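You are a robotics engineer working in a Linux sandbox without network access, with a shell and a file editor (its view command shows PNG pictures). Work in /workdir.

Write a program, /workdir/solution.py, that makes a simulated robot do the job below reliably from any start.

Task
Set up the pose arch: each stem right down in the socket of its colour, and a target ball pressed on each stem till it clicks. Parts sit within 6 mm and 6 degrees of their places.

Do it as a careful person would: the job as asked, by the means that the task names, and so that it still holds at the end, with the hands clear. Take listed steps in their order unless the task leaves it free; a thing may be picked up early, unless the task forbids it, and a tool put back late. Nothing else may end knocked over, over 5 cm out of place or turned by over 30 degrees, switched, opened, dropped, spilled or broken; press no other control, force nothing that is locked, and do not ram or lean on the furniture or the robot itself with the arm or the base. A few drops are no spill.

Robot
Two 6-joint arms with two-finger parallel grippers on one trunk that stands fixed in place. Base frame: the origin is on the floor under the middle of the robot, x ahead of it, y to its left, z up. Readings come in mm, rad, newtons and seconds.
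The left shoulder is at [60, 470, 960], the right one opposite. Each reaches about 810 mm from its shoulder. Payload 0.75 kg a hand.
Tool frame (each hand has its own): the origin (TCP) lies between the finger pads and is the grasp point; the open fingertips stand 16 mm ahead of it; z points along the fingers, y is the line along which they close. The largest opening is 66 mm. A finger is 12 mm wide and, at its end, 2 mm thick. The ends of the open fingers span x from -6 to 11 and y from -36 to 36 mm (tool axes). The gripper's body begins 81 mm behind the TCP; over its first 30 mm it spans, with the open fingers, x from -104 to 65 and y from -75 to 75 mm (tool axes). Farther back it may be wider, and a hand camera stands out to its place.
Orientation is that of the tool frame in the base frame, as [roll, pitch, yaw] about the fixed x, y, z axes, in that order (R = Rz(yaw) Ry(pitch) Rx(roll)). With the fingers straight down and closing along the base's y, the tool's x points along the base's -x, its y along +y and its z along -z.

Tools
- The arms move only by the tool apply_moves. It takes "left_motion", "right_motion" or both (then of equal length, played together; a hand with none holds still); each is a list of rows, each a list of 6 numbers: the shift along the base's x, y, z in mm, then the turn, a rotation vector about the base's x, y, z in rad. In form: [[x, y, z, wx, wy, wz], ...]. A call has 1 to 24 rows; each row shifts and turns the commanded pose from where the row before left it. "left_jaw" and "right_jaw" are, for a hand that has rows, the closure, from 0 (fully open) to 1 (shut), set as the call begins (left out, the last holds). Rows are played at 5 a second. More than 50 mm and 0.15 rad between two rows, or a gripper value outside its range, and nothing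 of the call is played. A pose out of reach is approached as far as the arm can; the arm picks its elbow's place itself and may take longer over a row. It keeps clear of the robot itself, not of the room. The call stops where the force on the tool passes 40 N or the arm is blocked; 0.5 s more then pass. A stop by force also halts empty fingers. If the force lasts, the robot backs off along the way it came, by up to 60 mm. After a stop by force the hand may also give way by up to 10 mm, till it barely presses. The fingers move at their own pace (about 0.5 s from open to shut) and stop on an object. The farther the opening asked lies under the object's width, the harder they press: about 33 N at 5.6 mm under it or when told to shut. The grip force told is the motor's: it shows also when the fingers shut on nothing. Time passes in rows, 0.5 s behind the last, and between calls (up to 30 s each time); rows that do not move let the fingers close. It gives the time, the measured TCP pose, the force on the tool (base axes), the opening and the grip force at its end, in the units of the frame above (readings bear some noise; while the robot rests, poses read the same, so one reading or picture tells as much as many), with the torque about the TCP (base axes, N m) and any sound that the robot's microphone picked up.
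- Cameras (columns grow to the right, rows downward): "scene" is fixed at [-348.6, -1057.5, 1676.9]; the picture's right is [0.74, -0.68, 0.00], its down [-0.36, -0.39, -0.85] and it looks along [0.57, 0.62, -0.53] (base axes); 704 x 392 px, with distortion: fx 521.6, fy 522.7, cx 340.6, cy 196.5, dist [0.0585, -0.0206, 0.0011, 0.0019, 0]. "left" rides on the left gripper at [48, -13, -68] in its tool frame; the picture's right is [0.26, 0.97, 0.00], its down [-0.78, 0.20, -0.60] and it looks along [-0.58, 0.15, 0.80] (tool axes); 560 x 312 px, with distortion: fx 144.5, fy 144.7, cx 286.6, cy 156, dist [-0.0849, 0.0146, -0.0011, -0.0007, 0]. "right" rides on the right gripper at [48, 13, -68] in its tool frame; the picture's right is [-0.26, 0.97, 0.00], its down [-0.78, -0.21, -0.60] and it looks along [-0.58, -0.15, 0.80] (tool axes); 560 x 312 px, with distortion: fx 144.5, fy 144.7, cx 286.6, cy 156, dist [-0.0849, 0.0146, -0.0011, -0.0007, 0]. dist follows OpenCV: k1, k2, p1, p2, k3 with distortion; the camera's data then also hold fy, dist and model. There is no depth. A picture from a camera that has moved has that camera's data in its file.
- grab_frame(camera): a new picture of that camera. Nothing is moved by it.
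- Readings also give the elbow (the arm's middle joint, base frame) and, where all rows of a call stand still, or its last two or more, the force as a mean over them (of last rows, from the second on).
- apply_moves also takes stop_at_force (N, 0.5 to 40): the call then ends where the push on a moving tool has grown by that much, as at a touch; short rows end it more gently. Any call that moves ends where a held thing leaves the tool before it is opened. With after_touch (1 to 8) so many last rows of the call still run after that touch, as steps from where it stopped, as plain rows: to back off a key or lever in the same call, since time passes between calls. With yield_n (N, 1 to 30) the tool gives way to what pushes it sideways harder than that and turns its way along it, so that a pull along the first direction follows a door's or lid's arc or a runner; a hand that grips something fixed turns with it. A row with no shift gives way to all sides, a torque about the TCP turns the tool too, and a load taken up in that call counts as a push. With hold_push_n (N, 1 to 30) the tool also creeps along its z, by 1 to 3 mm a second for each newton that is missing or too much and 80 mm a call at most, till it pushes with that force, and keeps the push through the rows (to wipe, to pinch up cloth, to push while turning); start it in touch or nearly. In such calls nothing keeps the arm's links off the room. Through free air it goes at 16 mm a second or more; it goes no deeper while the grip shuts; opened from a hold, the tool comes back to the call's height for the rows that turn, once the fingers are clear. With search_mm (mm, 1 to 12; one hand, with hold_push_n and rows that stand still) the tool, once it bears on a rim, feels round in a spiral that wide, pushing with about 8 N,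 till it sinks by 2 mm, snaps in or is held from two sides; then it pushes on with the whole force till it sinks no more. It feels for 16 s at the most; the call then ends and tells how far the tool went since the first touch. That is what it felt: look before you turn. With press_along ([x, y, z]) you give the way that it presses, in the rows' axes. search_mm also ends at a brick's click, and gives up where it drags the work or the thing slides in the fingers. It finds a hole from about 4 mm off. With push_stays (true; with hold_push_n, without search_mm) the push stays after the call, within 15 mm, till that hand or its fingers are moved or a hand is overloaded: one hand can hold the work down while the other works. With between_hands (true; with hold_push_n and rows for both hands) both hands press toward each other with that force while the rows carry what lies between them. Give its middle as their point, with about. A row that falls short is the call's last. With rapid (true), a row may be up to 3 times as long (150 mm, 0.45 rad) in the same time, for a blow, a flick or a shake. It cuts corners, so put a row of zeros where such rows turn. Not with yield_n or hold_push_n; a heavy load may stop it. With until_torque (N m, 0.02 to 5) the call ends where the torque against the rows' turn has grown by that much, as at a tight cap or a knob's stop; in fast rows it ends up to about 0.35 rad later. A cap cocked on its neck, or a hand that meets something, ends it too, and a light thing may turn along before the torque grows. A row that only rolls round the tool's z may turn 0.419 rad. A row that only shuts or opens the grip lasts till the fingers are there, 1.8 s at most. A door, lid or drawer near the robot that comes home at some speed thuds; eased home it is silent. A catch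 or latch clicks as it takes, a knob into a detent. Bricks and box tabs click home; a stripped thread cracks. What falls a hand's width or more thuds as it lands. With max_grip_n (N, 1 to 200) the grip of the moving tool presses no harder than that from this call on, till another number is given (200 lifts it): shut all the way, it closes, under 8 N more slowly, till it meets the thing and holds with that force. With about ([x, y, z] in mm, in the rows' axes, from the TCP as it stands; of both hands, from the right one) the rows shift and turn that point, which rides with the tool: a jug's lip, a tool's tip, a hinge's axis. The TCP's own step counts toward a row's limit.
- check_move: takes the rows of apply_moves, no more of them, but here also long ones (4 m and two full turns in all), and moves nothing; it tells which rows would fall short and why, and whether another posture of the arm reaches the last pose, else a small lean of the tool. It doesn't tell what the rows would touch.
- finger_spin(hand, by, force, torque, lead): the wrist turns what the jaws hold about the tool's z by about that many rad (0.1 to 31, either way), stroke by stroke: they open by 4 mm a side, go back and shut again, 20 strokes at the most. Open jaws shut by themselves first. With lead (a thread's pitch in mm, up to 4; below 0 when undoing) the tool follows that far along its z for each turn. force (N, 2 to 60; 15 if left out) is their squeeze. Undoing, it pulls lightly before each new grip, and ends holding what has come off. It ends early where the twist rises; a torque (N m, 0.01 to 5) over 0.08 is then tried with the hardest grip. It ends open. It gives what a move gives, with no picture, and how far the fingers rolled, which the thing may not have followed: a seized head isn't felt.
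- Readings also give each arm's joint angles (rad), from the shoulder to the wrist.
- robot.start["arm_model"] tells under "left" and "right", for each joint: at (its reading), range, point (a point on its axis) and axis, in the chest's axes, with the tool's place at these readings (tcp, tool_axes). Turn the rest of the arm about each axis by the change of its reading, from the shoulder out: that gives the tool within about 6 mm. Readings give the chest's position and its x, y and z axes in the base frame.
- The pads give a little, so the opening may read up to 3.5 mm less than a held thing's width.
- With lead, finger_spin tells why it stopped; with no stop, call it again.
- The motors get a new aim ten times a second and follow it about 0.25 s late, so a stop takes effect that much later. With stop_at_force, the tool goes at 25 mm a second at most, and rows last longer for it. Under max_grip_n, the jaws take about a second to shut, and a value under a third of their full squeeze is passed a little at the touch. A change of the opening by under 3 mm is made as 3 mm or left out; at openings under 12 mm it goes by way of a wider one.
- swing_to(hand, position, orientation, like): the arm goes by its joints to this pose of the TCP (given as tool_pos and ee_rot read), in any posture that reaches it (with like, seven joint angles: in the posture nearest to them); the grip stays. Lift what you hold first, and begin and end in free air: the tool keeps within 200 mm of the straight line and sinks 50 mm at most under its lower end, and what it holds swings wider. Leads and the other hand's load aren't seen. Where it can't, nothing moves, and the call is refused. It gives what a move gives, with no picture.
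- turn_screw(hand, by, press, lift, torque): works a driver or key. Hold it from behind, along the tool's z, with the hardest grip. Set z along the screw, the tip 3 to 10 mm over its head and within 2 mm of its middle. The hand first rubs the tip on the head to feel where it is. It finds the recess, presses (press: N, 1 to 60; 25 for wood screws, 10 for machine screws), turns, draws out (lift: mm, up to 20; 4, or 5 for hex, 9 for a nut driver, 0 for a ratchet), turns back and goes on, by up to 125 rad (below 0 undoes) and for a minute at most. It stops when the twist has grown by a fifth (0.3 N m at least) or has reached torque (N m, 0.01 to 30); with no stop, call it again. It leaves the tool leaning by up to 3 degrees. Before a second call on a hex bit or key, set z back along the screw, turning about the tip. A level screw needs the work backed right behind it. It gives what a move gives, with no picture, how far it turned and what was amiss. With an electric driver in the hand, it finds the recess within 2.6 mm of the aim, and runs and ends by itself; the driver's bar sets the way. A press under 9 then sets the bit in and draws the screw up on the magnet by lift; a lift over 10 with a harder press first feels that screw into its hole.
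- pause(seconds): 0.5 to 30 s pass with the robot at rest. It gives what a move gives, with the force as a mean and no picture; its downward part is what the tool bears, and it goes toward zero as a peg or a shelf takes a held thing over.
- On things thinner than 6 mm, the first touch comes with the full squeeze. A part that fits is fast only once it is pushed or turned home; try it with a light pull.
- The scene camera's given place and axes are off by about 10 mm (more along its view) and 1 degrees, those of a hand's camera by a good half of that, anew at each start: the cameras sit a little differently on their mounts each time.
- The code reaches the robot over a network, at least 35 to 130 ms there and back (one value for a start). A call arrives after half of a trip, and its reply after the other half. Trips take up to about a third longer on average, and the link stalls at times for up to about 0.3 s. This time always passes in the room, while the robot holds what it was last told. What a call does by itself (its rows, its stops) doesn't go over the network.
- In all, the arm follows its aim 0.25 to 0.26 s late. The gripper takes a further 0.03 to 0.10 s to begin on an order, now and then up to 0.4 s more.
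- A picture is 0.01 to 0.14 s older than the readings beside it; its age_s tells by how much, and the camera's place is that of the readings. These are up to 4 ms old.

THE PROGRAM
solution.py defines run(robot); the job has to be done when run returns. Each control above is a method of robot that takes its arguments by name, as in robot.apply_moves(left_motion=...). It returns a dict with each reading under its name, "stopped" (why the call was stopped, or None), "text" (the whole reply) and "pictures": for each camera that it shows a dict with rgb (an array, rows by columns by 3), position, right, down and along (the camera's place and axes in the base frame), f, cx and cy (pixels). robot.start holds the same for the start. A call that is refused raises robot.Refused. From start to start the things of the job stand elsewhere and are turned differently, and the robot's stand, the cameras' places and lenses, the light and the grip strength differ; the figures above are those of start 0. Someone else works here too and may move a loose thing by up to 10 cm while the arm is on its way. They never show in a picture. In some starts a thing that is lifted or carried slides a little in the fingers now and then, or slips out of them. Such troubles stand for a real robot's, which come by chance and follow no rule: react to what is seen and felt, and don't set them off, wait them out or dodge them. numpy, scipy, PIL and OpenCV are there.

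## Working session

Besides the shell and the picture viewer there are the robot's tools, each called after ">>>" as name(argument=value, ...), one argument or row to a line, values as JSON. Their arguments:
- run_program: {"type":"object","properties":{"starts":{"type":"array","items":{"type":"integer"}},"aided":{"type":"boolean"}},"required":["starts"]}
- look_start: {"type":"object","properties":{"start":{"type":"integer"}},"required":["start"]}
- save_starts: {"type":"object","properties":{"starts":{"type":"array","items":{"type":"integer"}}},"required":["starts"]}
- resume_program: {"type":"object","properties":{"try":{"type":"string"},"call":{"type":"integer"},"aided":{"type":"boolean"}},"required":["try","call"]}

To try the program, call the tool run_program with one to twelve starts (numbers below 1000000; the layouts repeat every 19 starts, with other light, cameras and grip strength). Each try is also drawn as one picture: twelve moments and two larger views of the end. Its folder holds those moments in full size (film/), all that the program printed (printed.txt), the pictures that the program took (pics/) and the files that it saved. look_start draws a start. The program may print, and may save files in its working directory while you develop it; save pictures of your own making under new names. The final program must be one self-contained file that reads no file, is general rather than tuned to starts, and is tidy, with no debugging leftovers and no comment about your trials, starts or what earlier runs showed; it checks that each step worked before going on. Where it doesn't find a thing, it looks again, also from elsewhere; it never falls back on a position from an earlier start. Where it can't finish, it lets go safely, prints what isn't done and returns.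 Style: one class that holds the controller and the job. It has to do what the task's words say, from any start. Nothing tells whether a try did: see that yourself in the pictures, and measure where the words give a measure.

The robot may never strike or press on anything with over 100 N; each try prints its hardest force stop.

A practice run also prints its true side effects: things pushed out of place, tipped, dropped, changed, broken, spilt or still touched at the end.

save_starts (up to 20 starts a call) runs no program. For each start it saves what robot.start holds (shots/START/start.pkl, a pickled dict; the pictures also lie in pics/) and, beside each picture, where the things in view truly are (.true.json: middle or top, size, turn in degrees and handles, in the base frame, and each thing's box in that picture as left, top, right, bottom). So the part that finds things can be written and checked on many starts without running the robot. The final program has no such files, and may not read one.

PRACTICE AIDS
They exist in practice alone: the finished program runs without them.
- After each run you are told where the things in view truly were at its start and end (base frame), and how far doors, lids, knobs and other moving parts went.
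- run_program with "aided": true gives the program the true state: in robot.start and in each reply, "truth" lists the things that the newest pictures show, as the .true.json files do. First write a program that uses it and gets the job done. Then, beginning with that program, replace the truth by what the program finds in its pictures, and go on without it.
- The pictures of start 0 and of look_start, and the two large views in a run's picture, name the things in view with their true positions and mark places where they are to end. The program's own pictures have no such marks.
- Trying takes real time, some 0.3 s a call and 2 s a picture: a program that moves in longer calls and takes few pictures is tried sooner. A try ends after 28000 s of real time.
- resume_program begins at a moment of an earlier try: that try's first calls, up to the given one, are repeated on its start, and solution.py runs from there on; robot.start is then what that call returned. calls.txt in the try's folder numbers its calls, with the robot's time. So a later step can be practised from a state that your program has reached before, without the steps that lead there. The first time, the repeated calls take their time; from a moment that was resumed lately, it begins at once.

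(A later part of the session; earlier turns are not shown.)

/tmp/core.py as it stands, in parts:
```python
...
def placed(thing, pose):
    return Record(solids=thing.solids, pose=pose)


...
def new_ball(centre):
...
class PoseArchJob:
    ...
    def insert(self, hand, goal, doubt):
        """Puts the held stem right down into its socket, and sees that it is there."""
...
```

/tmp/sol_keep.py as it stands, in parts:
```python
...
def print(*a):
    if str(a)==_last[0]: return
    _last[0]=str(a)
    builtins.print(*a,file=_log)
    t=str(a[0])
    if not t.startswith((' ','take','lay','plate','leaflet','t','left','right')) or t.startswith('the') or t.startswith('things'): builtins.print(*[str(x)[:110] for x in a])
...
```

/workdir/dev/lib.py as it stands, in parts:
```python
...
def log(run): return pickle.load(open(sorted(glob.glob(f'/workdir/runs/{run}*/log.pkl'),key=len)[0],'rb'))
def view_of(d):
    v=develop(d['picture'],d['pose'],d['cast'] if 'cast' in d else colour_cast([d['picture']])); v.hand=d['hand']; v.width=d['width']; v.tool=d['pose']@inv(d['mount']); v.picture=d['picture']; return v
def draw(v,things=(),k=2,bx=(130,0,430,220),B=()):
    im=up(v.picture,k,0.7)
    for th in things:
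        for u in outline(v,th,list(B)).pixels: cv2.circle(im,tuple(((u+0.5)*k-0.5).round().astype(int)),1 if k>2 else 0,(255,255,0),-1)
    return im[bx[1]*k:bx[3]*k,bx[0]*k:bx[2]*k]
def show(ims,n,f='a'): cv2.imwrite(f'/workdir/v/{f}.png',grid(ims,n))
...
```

```bash
cd /workdir && grep -v "   push" runs/036_start582/log.txt | awk '/force on the tool/ && !s {s=NR} {L[NR]=$0} END{for(i=s-16;i<s+34;i++) print L[i]}' | cut -c1-190
```

```text
  PECK green right ball 8 miss spot -0.95 0.41 at -0.52 0.57 z 8.63 slope 0.11 754
  PECK green right ball 9 miss spot 2.10 0.42 at 2.05 -0.31 z 8.34 slope 0.11 763
  PECK green right ball 10 miss spot -2.22 0.37 at -2.06 -0.31 z -1.09 slope 0.11 783
  PECK green right ball 11 miss spot 1.15 0.82 at 1.23 0.91 z 8.22 slope 0.11 790
  aim 18.0 21.0 [ 0.52  1.14 -2.    0.24 -0.18 -0.09]
  grip 0.69 [-0.17  0.25 -0.18 -2.35 -0.81  3.31] 
  aim 73.0 99.0 [-2.09  2.24 -0.47 -0.49 -0.81 -2.12]
  aim 94.0 145.0 [-1.88  2.15 -0.56  0.41 -0.76 -1.34]
  PECK green right ball 0 miss spot -0.49 0.08 at -0.80 0.25 z 8.33 slope 0.10 809
  PECK green right ball 1 miss spot -2.55 -0.10 at -2.70 -0.92 z -0.99 slope 0.10 823
  PECK green right ball 2 miss spot 0.74 -0.12 at 0.82 0.22 z 8.26 slope 0.10 831
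  PECK green right ball 3 miss spot -2.22 0.36 at -2.50 -0.01 z -1.32 slope 0.10 847
  PECK green right ball 4 miss spot -0.37 -0.70 at -0.14 -0.04 z 7.99 slope 0.10 855
  PECK green right ball 5 miss spot 2.01 -0.07 at 2.05 0.11 z 7.88 slope 0.10 864
   #881 text: heard: thud
  PECK green right ball 6 miss spot -4.03 0.14 at -3.03 0.58 z -85.48 slope 0.10 891
   #893 text: stopped in row 8 (right hand): the force on the tool passed its limit at 40 N (the readings are from after the stop); the commanded pose is now the measured one
the right arm stopped in row 8 (right hand): the force on the tool passed its limit at 40 N (the readings are from after the stop); the commanded pose is now the measured one
lay ball right [-218.5   -41.06   26.62  -76.37  132.28   20.46] 893
   #894 text: stopped in row 4 (right hand): the force on the tool passed its limit at 40 N (the readings are from after the stop); the commanded pose is now the measured one
the right arm stopped in row 4 (right hand): the force on the tool passed its limit at 40 N (the readings are from after the stop); the commanded pose is now the measured one
lay ball right [-218.5   -41.06   26.62  -76.37  132.28   20.46] 894
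   #895 text: stopped in row 4 (right hand): the force on the tool passed its limit at 40 N (the readings are from after the stop); the commanded pose is now the measured one
the right arm stopped in row 4 (right hand): the force on the tool passed its limit at 40 N (the readings are from after the stop); the commanded pose is now the measured one
lay ball right [-218.5   -41.06   26.62  -76.37  132.28   20.46] 895
   #896 text: stopped in row 4 (right hand): the force on the tool passed its limit at 41 N (the readings are from after the stop); the commanded pose is now the measured one
the right arm stopped in row 4 (right hand): the force on the tool passed its limit at 41 N (the readings are from after the stop); the commanded pose is now the measured one
lay ball right [-218.5   -41.06   26.62  -76.37  132.28   20.46] 896
   #897 text: stopped in row 4 (right hand): the force on the tool passed its limit at 40 N (the readings are from after the stop); the commanded pose is now the measured one
the right arm stopped in row 4 (right hand): the force on the tool passed its limit at 40 N (the readings are from after the stop); the commanded pose is now the measured one
lay ball right [-218.5   -41.06   26.62  -76.37  132.28   20.46] 897
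   #898 text: stopped in row 4 (right hand): the force on the tool passed its limit at 40 N (the readings are from after the stop); the commanded pose is now the measured one
the right arm stopped in row 4 (right hand): the force on the tool passed its limit at 40 N (the readings are from after the stop); the commanded pose is now the measured one
lay ball right [-218.5   -41.06   26.62  -76.37  132.28   20.46] 898
   #899 text: stopped in row 5 (right hand): the force on the tool passed its limit at 40 N (the readings are from after the stop); the commanded pose is now the measured one
the right arm stopped in row 5 (right hand): the force on the tool passed its limit at 40 N (the readings are from after the stop); the commanded pose is now the measured one
lay ball right [-218.5   -41.06   26.62  -76.37  132.28   20.46] 899
   #900 text: stopped in row 5 (right hand): the force on the tool passed its limit at 40 N (the readings are from after the stop); the commanded pose is now the measured one
the right arm stopped in row 5 (right hand): the force on the tool passed its limit at 40 N (the readings are from after the stop); the commanded pose is now the measured one
lay ball right [-218.5   -41.06   26.62  -76.37  132.28   20.46] 900
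   #901 text: stopped in row 4 (right hand): the force on the tool passed its limit at 40 N (the readings are from after the stop); the commanded pose is now the measured one
the right arm stopped in row 4 (right hand): the force on the tool passed its limit at 40 N (the readings are from after the stop); the commanded pose is now the measured one
lay ball right [-218.5   -41.06   26.62  -76.37  132.28   20.46] 901
   #902 text: stopped in row 4 (right hand): the force on the tool passed its limit at 42 N (the readings are from after the stop); the commanded pose is now the measured one
the right arm stopped in row 4 (right hand): the force on the tool passed its limit at 42 N (the readings are from after the stop); the commanded pose is now the measured one
lay ball right [-218.5   -41.06   26.62  -76.37  132.28   20.46] 902
   #903 text: stopped in row 5 (right hand): the force on the tool passed its limit at 40 N (the readings are from after the stop); the commanded pose is now the measured one
the right arm stopped in row 5 (right hand): the force on the tool passed its limit at 40 N (the readings are from after the stop); the commanded pose is now the measured one
lay ball right [-218.5   -41.06   26.62  -76.37  132.28   20.46] 903
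   #904 text: stopped in row 4 (right hand): the force on the tool passed its limit at 40 N (the readings are from after the stop); the commanded pose is now the measured one
```

View /workdir/runs/036_start582/film.png

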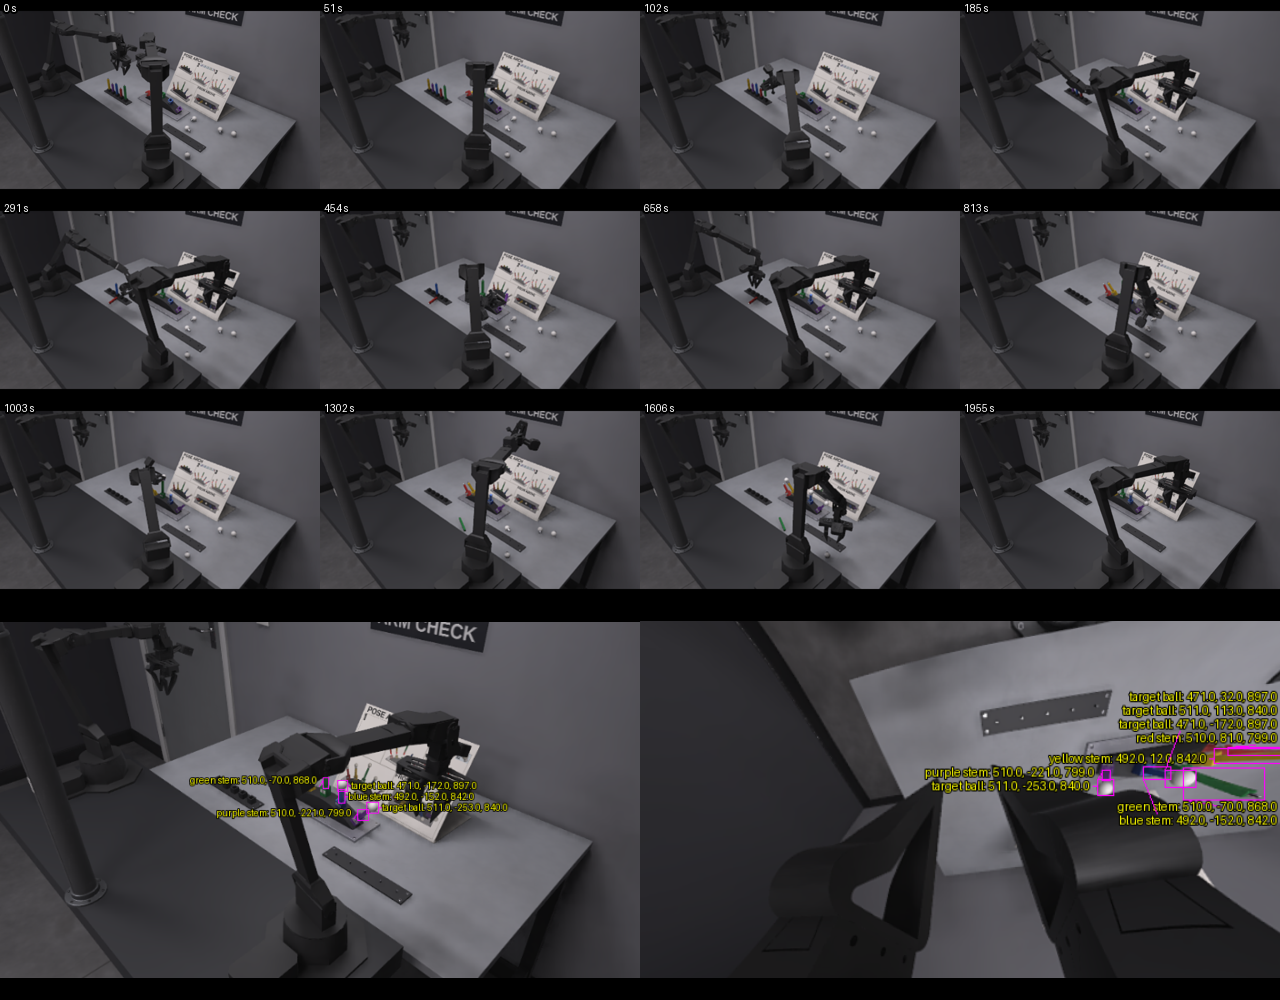

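```bash
cd /workdir && awk '/PECK green right ball 9 miss spot 2.10/{s=1} s{print} /PECK green right ball 6 miss spot -4.03/{exit}' runs/036_start582/log.txt | awk '/push/{printf "%s(%s|%s %s %s|%s) ", "",$3,$(NF-3),$(NF-2),$(NF-1),$NF; next} {print "\n" $0}' | cut -c1-900; grep -v "   push" runs/036_start582/log.txt | awk '/PECK green right ball 0/ && !s {s=NR} {L[NR]=$0} END{for(i=s-12;i<s+9;i++) print L[i]}' | cut -c1-150; python - <<'EOF'
import sys; sys.path.insert(0,'/workdir/dev')
from lib import *
V,M=log('036_start582')
print([(m[0],m[6]) for m in M if 760<m[0]<900 and m[1]=='right'][::3])
for d in V:
    if 660<d['call']<900: print(d['call'],d['by'],[(t['name'],t['centre'],t.get('tilt'),t['yaw']) for t in d['truth'] if 'ball' in t['name'] and t['centre'][2]>800])
EOF
```

```text
  PECK green right ball 9 miss spot 2.10 0.42 at 2.05 -0.31 z 8.34 slope 0.11 763
(0|[-0.31 -1.3 9.49]|1.8) (0|-0.8 8. ]|1.9) (0|-0.82 6.5 ]|2.6) (0|[-0.01 -0.74 5.92]|2.6) (0|0.21 -0.26 4.04]|2.5) (0|[-0.29 -0.94 1.35]|3.8) (0|[-0.13 -0.43 -0.55]|1.3) (0|0.28 -0.15 -0.63]|3.2) (4|-0.22 -0.6 ]|7.2) (8|-0.2 -0.7 ]|10.6) (12|0.74 -0.6 -0.79]|12.7) (16|0.17 -1. ]|16.7) (20|1.02 -2.41 -0.98]|16.7) (24|1.24 -1.08 -1.09]|24.5) 
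  PECK green right ball 10 miss spot -2.22 0.37 at -2.06 -0.31 z -1.09 slope 0.11 783
(0|[-0.16 -0.1 9.16]|2.3) (0|[-0.12 -0.12 8.29]|2.6) (0|[0.35 0.41 8.22]|5.4) 
  PECK green right ball 11 miss spot 1.15 0.82 at 1.23 0.91 z 8.22 slope 0.11 790

  aim 18.0 21.0 [ 0.52  1.14 -2.    0.24 -0.18 -0.09]

  grip 0.69 [-0.17  0.25 -0.18 -2.35 -0.81  3.31] 

  aim 73.0 99.0 [-2.09  2.24 -0.47 -0.49 -0.81 -2.12]

  aim 94.0 145.0 [-1.88  2.15 -0.56  0.41 -0.76 -1.34]
(0|0.13 0.48 12.78]|3.4) (0|0.12 8.6 ]|2.1) (0|[0.41 0.82 8.31]|3.1) (0|[0.59 1.08 8.33]|3.8) 
  PECK green right ball 0 miss spot -0.49 0.08 at -0.80 0.25 z 8.33 slope 0.10 809
(0|-0.72 9.1 ]|1.8) (0|-0.76 7.6 ]|2.4) (0|[-0.14 -0.39 3.61]|1.6) (0|0.11 -0.62 -0.44]|2.3) (0|0.73 0.46 -0.53]|2.5) (4|0.97 0.4 -0.72]|7.3) (8|0.98 -0.03 -0.81]|11.7) (12|1.05 0.09 -0.91]|14.6) (16|-0.41 -0.7 ]|19.5) (20|-0.51 -0.8 ]|21.3) (24|1.48 -0.76 -0.99]|24.9) 
  PECK green right ball 1 miss spot -2.55 -0.10 at -2.70 -0.92 z -0.99 slope 0.10 823
(0|0.26 -0.31 10.52]|1.8) (0|[0.16 0.4 9.01]|1.3) (0|[0.21 0.09 8.31]|2.7) (0|[0.59 0.14 8.26]|5.5) 
  PECK green right ball 2 miss spot 0.74 -0.12 at 0.82 0.22 z 8.26 slope 0.10 831
(0|0.44 -0.57 8.07]|0.6) (0|0.43 -0.57 3.38]|0.5) (0|0.88 -0.09 0.03]|2.3) (0|1. 0.03 -0.54]|3.6) (4|1.05 -0.07 -0.72]|8.3) (8|1.14 -0.05 -0.83]|11.7) (12|1.47 -0.47 -0.91]|14.9) (16|0.84 -1.34 -0.86]|11.2) (20|1.45 -1.45 -1.13]|23.1) (24|1.75 -1.38 -1.32]|26.2) 
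  PECK green right ball 3 miss spot -2.22 0.36 at -2.50 -0.01 z -1.32 slope 0.10 847
(0|0.44 8.1 ]|3.6) (0|0.26 -0.05 7.96]|4.0) (0|[0.52 0.52 7.99]|5.3) 
  PECK green right ball 4 miss spot -0.37 -0.70 at -0.14 -0.04 z 7.99 slope 0.10 855
(0|[0.07 0.2 8.81]|1.3) (0|[0.19 0.27 8.92]|0.8) (0|[0.24 0.06 7.94]|5.0) (0|[0.45 0.36 7.88]|3.2) (0|[0.51 0.15 7.88]|5.0) 
  PECK green right ball 5 miss spot 2.01 -0.07 at 2.05 0.11 z 7.88 slope 0.10 864
(0|0.25 -0.2 8.67]|2.2) (0|[-0.67 0.49 6.59]|1.3) (0|[-0.29 0.44 4.39]|1.6) (0|[-0.05 -0.33 -0.67]|2.3) (0|0.31 0.18 -0.84]|2.9) (4|0.42 0.17 -0.93]|7.4) (8|1.15 1.07 -1.24]|10.9) (12|0.18 -0.28 -0.85]|8.3) (16|0.66 0.02 -1.04]|18.8) (20|1.34 -0.58 -1.42]|23.7) (24|2.14 -1.45 -2.82]|23.8) (24|5.64 -4.4 -5.93]|23.0) (24|14.76 -14.45 -35.91]|11.1) 
   #881 text: heard: thud
(24|8.49 -1.94 -52.08]|14.3) (24|8.48 -1.76 -57.99]|20.2) (24|8.61 -1.29 -61.73]|20.7) (24|8.92 -1.45 -64.12]|22.3) (24|8.32 -1.12 -66.69]|22.3) (24|8.95 -0.79 -68.78]|22.1) (24|8.53 -0.85 -71.65]|21.7) (24|8.51 -0.47 -77.55]|19.0) (24|8.59 -0.29 -83.53]|19.6) (24|-0.35 -84.8 ]|23.9) (24|8.97 -0.35 -85.48]|21.8) 
  PECK green right ball 6 miss spot -4.03 0.14 at -3.03 0.58 z -85.48 slope 0.10 891
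  examined [  18.55 -238.26   13.7 ] tilt 74.0 yaw 161.0 3 46.1
  examined [  41.54 -394.93   12.91] tilt 73.0 yaw -147.0 3 32.8
  examined [  61.86 -463.72   13.55] tilt 74.0 yaw 9.0 3 11.2
  examined [-234.12 -387.95   11.77] tilt 75.0 yaw 38.0 3 50.7
take ball right [   3.      0.      6.5    -0.   -105.01   -0.  ] [0.32 0.74 1.48 0.02 0.86 0.68] 611
  change [-0.47  2.34 -1.38  0.2   3.36 -0.76]
  width 25.7 33.0
  grip 0.49 [ 1.57 -0.21  0.92  3.06  0.05 -5.93] SLID
  aim 20.0 27.0 [-0.14  1.28 -2.05  0.12 -0.09 -0.73]
  grip 0.66 [ 0.45  0.18  0.19 -2.77 -0.71  4.75] 
  aim 79.0 103.0 [-1.76  1.87 -0.58  0.51 -0.57 -0.37]
  aim 97.0 145.0 [-1.66  1.87 -0.62  0.81 -0.31 -0.05]
  PECK green right ball 0 miss spot -0.49 0.08 at -0.40 0.11 z 8.45 slope 0.11 646
  PECK green right ball 1 miss spot -1.77 0.04 at -1.47 0.67 z -0.67 slope 0.11 665
  PECK green right ball 2 miss spot 0.74 -0.12 at 0.83 -0.02 z 8.52 slope 0.11 676
  PECK green right ball 3 miss spot -2.05 -0.17 at -2.28 -0.71 z -0.69 slope 0.11 694
  PECK green right ball 4 miss spot -0.82 -0.37 at -1.73 -1.17 z -1.16 slope 0.11 709
  PECK green right ball 5 miss spot -0.29 -0.21 at -0.21 -0.54 z 8.52 slope 0.11 721
  PECK green right ball 6 miss spot -3.00 0.24 at -3.04 -0.01 z -0.98 slope 0.11 737
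  PECK green right ball 7 miss spot 1.52 0.00 at 1.28 -0.51 z 8.06 slope 0.11 743
  PECK green right ball 8 miss spot -0.95 0.41 at -0.52 0.57 z 8.63 slope 0.11 754
[(761, 25.7), (764, 25.7), (767, 25.7), (770, 25.7), (773, 25.7), (776, 25.7), (779, 25.7), (782, 25.7), (785, 25.7), (788, 25.7), (791, 25.7), (796, 25.7), (801, 25.7), (805, 25.7), (808, 25.7), (811, 25.7), (814, 25.7), (817, 25.7), (820, 25.7), (823, 25.7), (826, 25.7), (829, 25.7), (832, 25.7), (835, 25.7), (838, 25.7), (841, 25.7), (844, 25.7), (847, 25.7), (850, 25.7), (853, 25.7), (856, 25.7), (859, 25.7), (862, 25.7), (865, 25.7), (868, 25.7), (871, 25.7), (874, 25.7), (877, 25.7), (880, 25.7), (883, 9.4), (886, 9.4), (889, 9.4), (892, 9.1), (895, 10.7), (898, 10.1)]
795 ['take_aim', 'press', 'install'] [('target ball', [475.0, -63.0, 1002.0], 12, 159.0)]
797 ['look_from_sides', 'take_aim', 'press'] [('target ball', [523.0, -44.0, 971.0], 12, 159.0)]
799 ['look_from_sides', 'take_aim', 'press'] [('target ball', [508.0, -105.0, 969.0], 12, 159.0)]
802 ['take_aim', 'press', 'install'] [('target ball', [512.0, -71.0, 958.0], 13, 160.0)]
```

```bash
cd /workdir && python - <<'EOF'
import sys; sys.path.insert(0,'/workdir/dev')
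from lib import *
V,M=log('036_start582')
for d in V:
    if 605<d['call']<660:
        tool=d['pose']@inv(d['mount'])
        print(d['call'],d['by'],tool[:3,3],tool[:3,2],[t for t in d['truth'] if 'ball' in t['name'] and norm(np.array(t['centre'])-tool[:3,3])<70])
        if d['load']: print('    est axis',(tool@d['grip'])[:3,2],(tool@d['grip'])[:3,3])
        else: print('    est',[(p[:3,3],p[:3,2]) for n,s,p in d['things'] if n=='ball' and norm(p[:3,3]-tool[:3,3])<70])
EOF
```

```text
608 ['look_at', 'circle', 'examine'] [ 287.26 -443.83  832.28] [ 0.09 -0.49 -0.87] []
    est []
611 ['look_at', 'circle', 'examine'] [ 275.62 -486.84  825.61] [-0.27  0.   -0.96] []
    est []
615 ['take', 'take', 'fetch'] [ 525.36 -309.23  807.98] [ 0.04  0.05 -1.  ] [{'name': 'target ball', 'centre': [524.0, -306.0, 753.0], 'size': [28.0, 28.0, 38.0], 'yaw': 163.0, 'tilt': 75, 'foot_top_z': [734.0, 771.0]}]
    est [(array([ 525.47, -304.39,  755.35]), array([ 0.91, -0.31,  0.28]))]
617 ['look_from_sides', 'take', 'take'] [ 535.98 -278.87  809.84] [ 0.04  0.05 -1.  ] [{'name': 'target ball', 'centre': [524.0, -306.0, 753.0], 'size': [28.0, 28.0, 38.0], 'yaw': 163.0, 'tilt': 75, 'foot_top_z': [734.0, 771.0]}]
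    est [(array([ 525.47, -304.39,  755.35]), array([ 0.91, -0.31,  0.28]))]
619 ['look_from_sides', 'take', 'take'] [ 516.37 -339.57  806.64] [ 0.05  0.05 -1.  ] [{'name': 'target ball', 'centre': [524.0, -306.0, 753.0], 'size': [28.0, 28.0, 38.0], 'yaw': 163.0, 'tilt': 75, 'foot_top_z': [734.0, 771.0]}]
    est [(array([ 525.47, -304.39,  755.35]), array([ 0.91, -0.31,  0.28]))]
627 ['take', 'take', 'fetch'] [ 528.02 -304.29  808.84] [-0.01  0.07 -1.  ] [{'name': 'target ball', 'centre': [523.0, -306.0, 795.0], 'size': [28.0, 28.0, 38.0], 'yaw': 158.0, 'tilt': 63, 'foot_top_z': [774.0, 816.0]}]
    est axis [ 0.93 -0.3   0.23] [ 524.57 -302.82  802.49]
631 ['take_aim', 'press', 'install'] [ 456.69  -55.15 1012.97] [ 0.95 -0.19 -0.25] [{'name': 'target ball', 'centre': [473.0, -61.0, 1003.0], 'size': [28.0, 28.0, 38.0], 'yaw': 159.0, 'tilt': 15, 'foot_top_z': [980.0, 1026.0]}]
    est axis [-0.01 -0.01  1.  ] [ 462.57  -55.85 1006.2 ]
633 ['look_from_sides', 'take_aim', 'press'] [506.98 -32.31 984.76] [ 0.95 -0.19 -0.25] [{'name': 'target ball', 'centre': [524.0, -39.0, 975.0], 'size': [28.0, 28.0, 38.0], 'yaw': 159.0, 'tilt': 15, 'foot_top_z': [952.0, 997.0]}]
    est axis [-0.   -0.01  1.  ] [512.85 -33.   977.98]
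635 ['look_from_sides', 'take_aim', 'press'] [492.35 -95.27 975.24] [ 0.95 -0.19 -0.26] [{'name': 'target ball', 'centre': [508.0, -102.0, 965.0], 'size': [28.0, 28.0, 38.0], 'yaw': 159.0, 'tilt': 15, 'foot_top_z': [942.0, 988.0]}]
    est axis [ 0. -0.  1.] [498.17 -95.99 968.42]
638 ['take_aim', 'press', 'install'] [498.8  -63.68 969.95] [ 0.94 -0.21 -0.26] [{'name': 'target ball', 'centre': [515.0, -71.0, 960.0], 'size': [28.0, 28.0, 38.0], 'yaw': 161.0, 'tilt': 14, 'foot_top_z': [938.0, 982.0]}]
    est axis [-0.01 -0.01  1.  ] [504.63 -64.66 962.59]
```

```bash
cd /workdir && cat > /tmp/r23.py <<'EOF'
import sys; sys.path.insert(0,'/workdir/dev')
from lib import *
V,M=log(sys.argv[1]); ims=[]
for d in V:
    if d['call'] in map(int,sys.argv[2:]):
        v=view_of(d); b=new_ball(np.zeros(3))
        ims.append(draw(v,[],5,(230,40,350,160)))
        ims.append(draw(v,[placed(b,v.tool@d['grip'])],5,(230,40,350,160)))
show(ims[::2]+ims[1::2],len(ims)//2)
EOF
python /tmp/r23.py 036_start582 627 633 638
```

```text
(no output)
```

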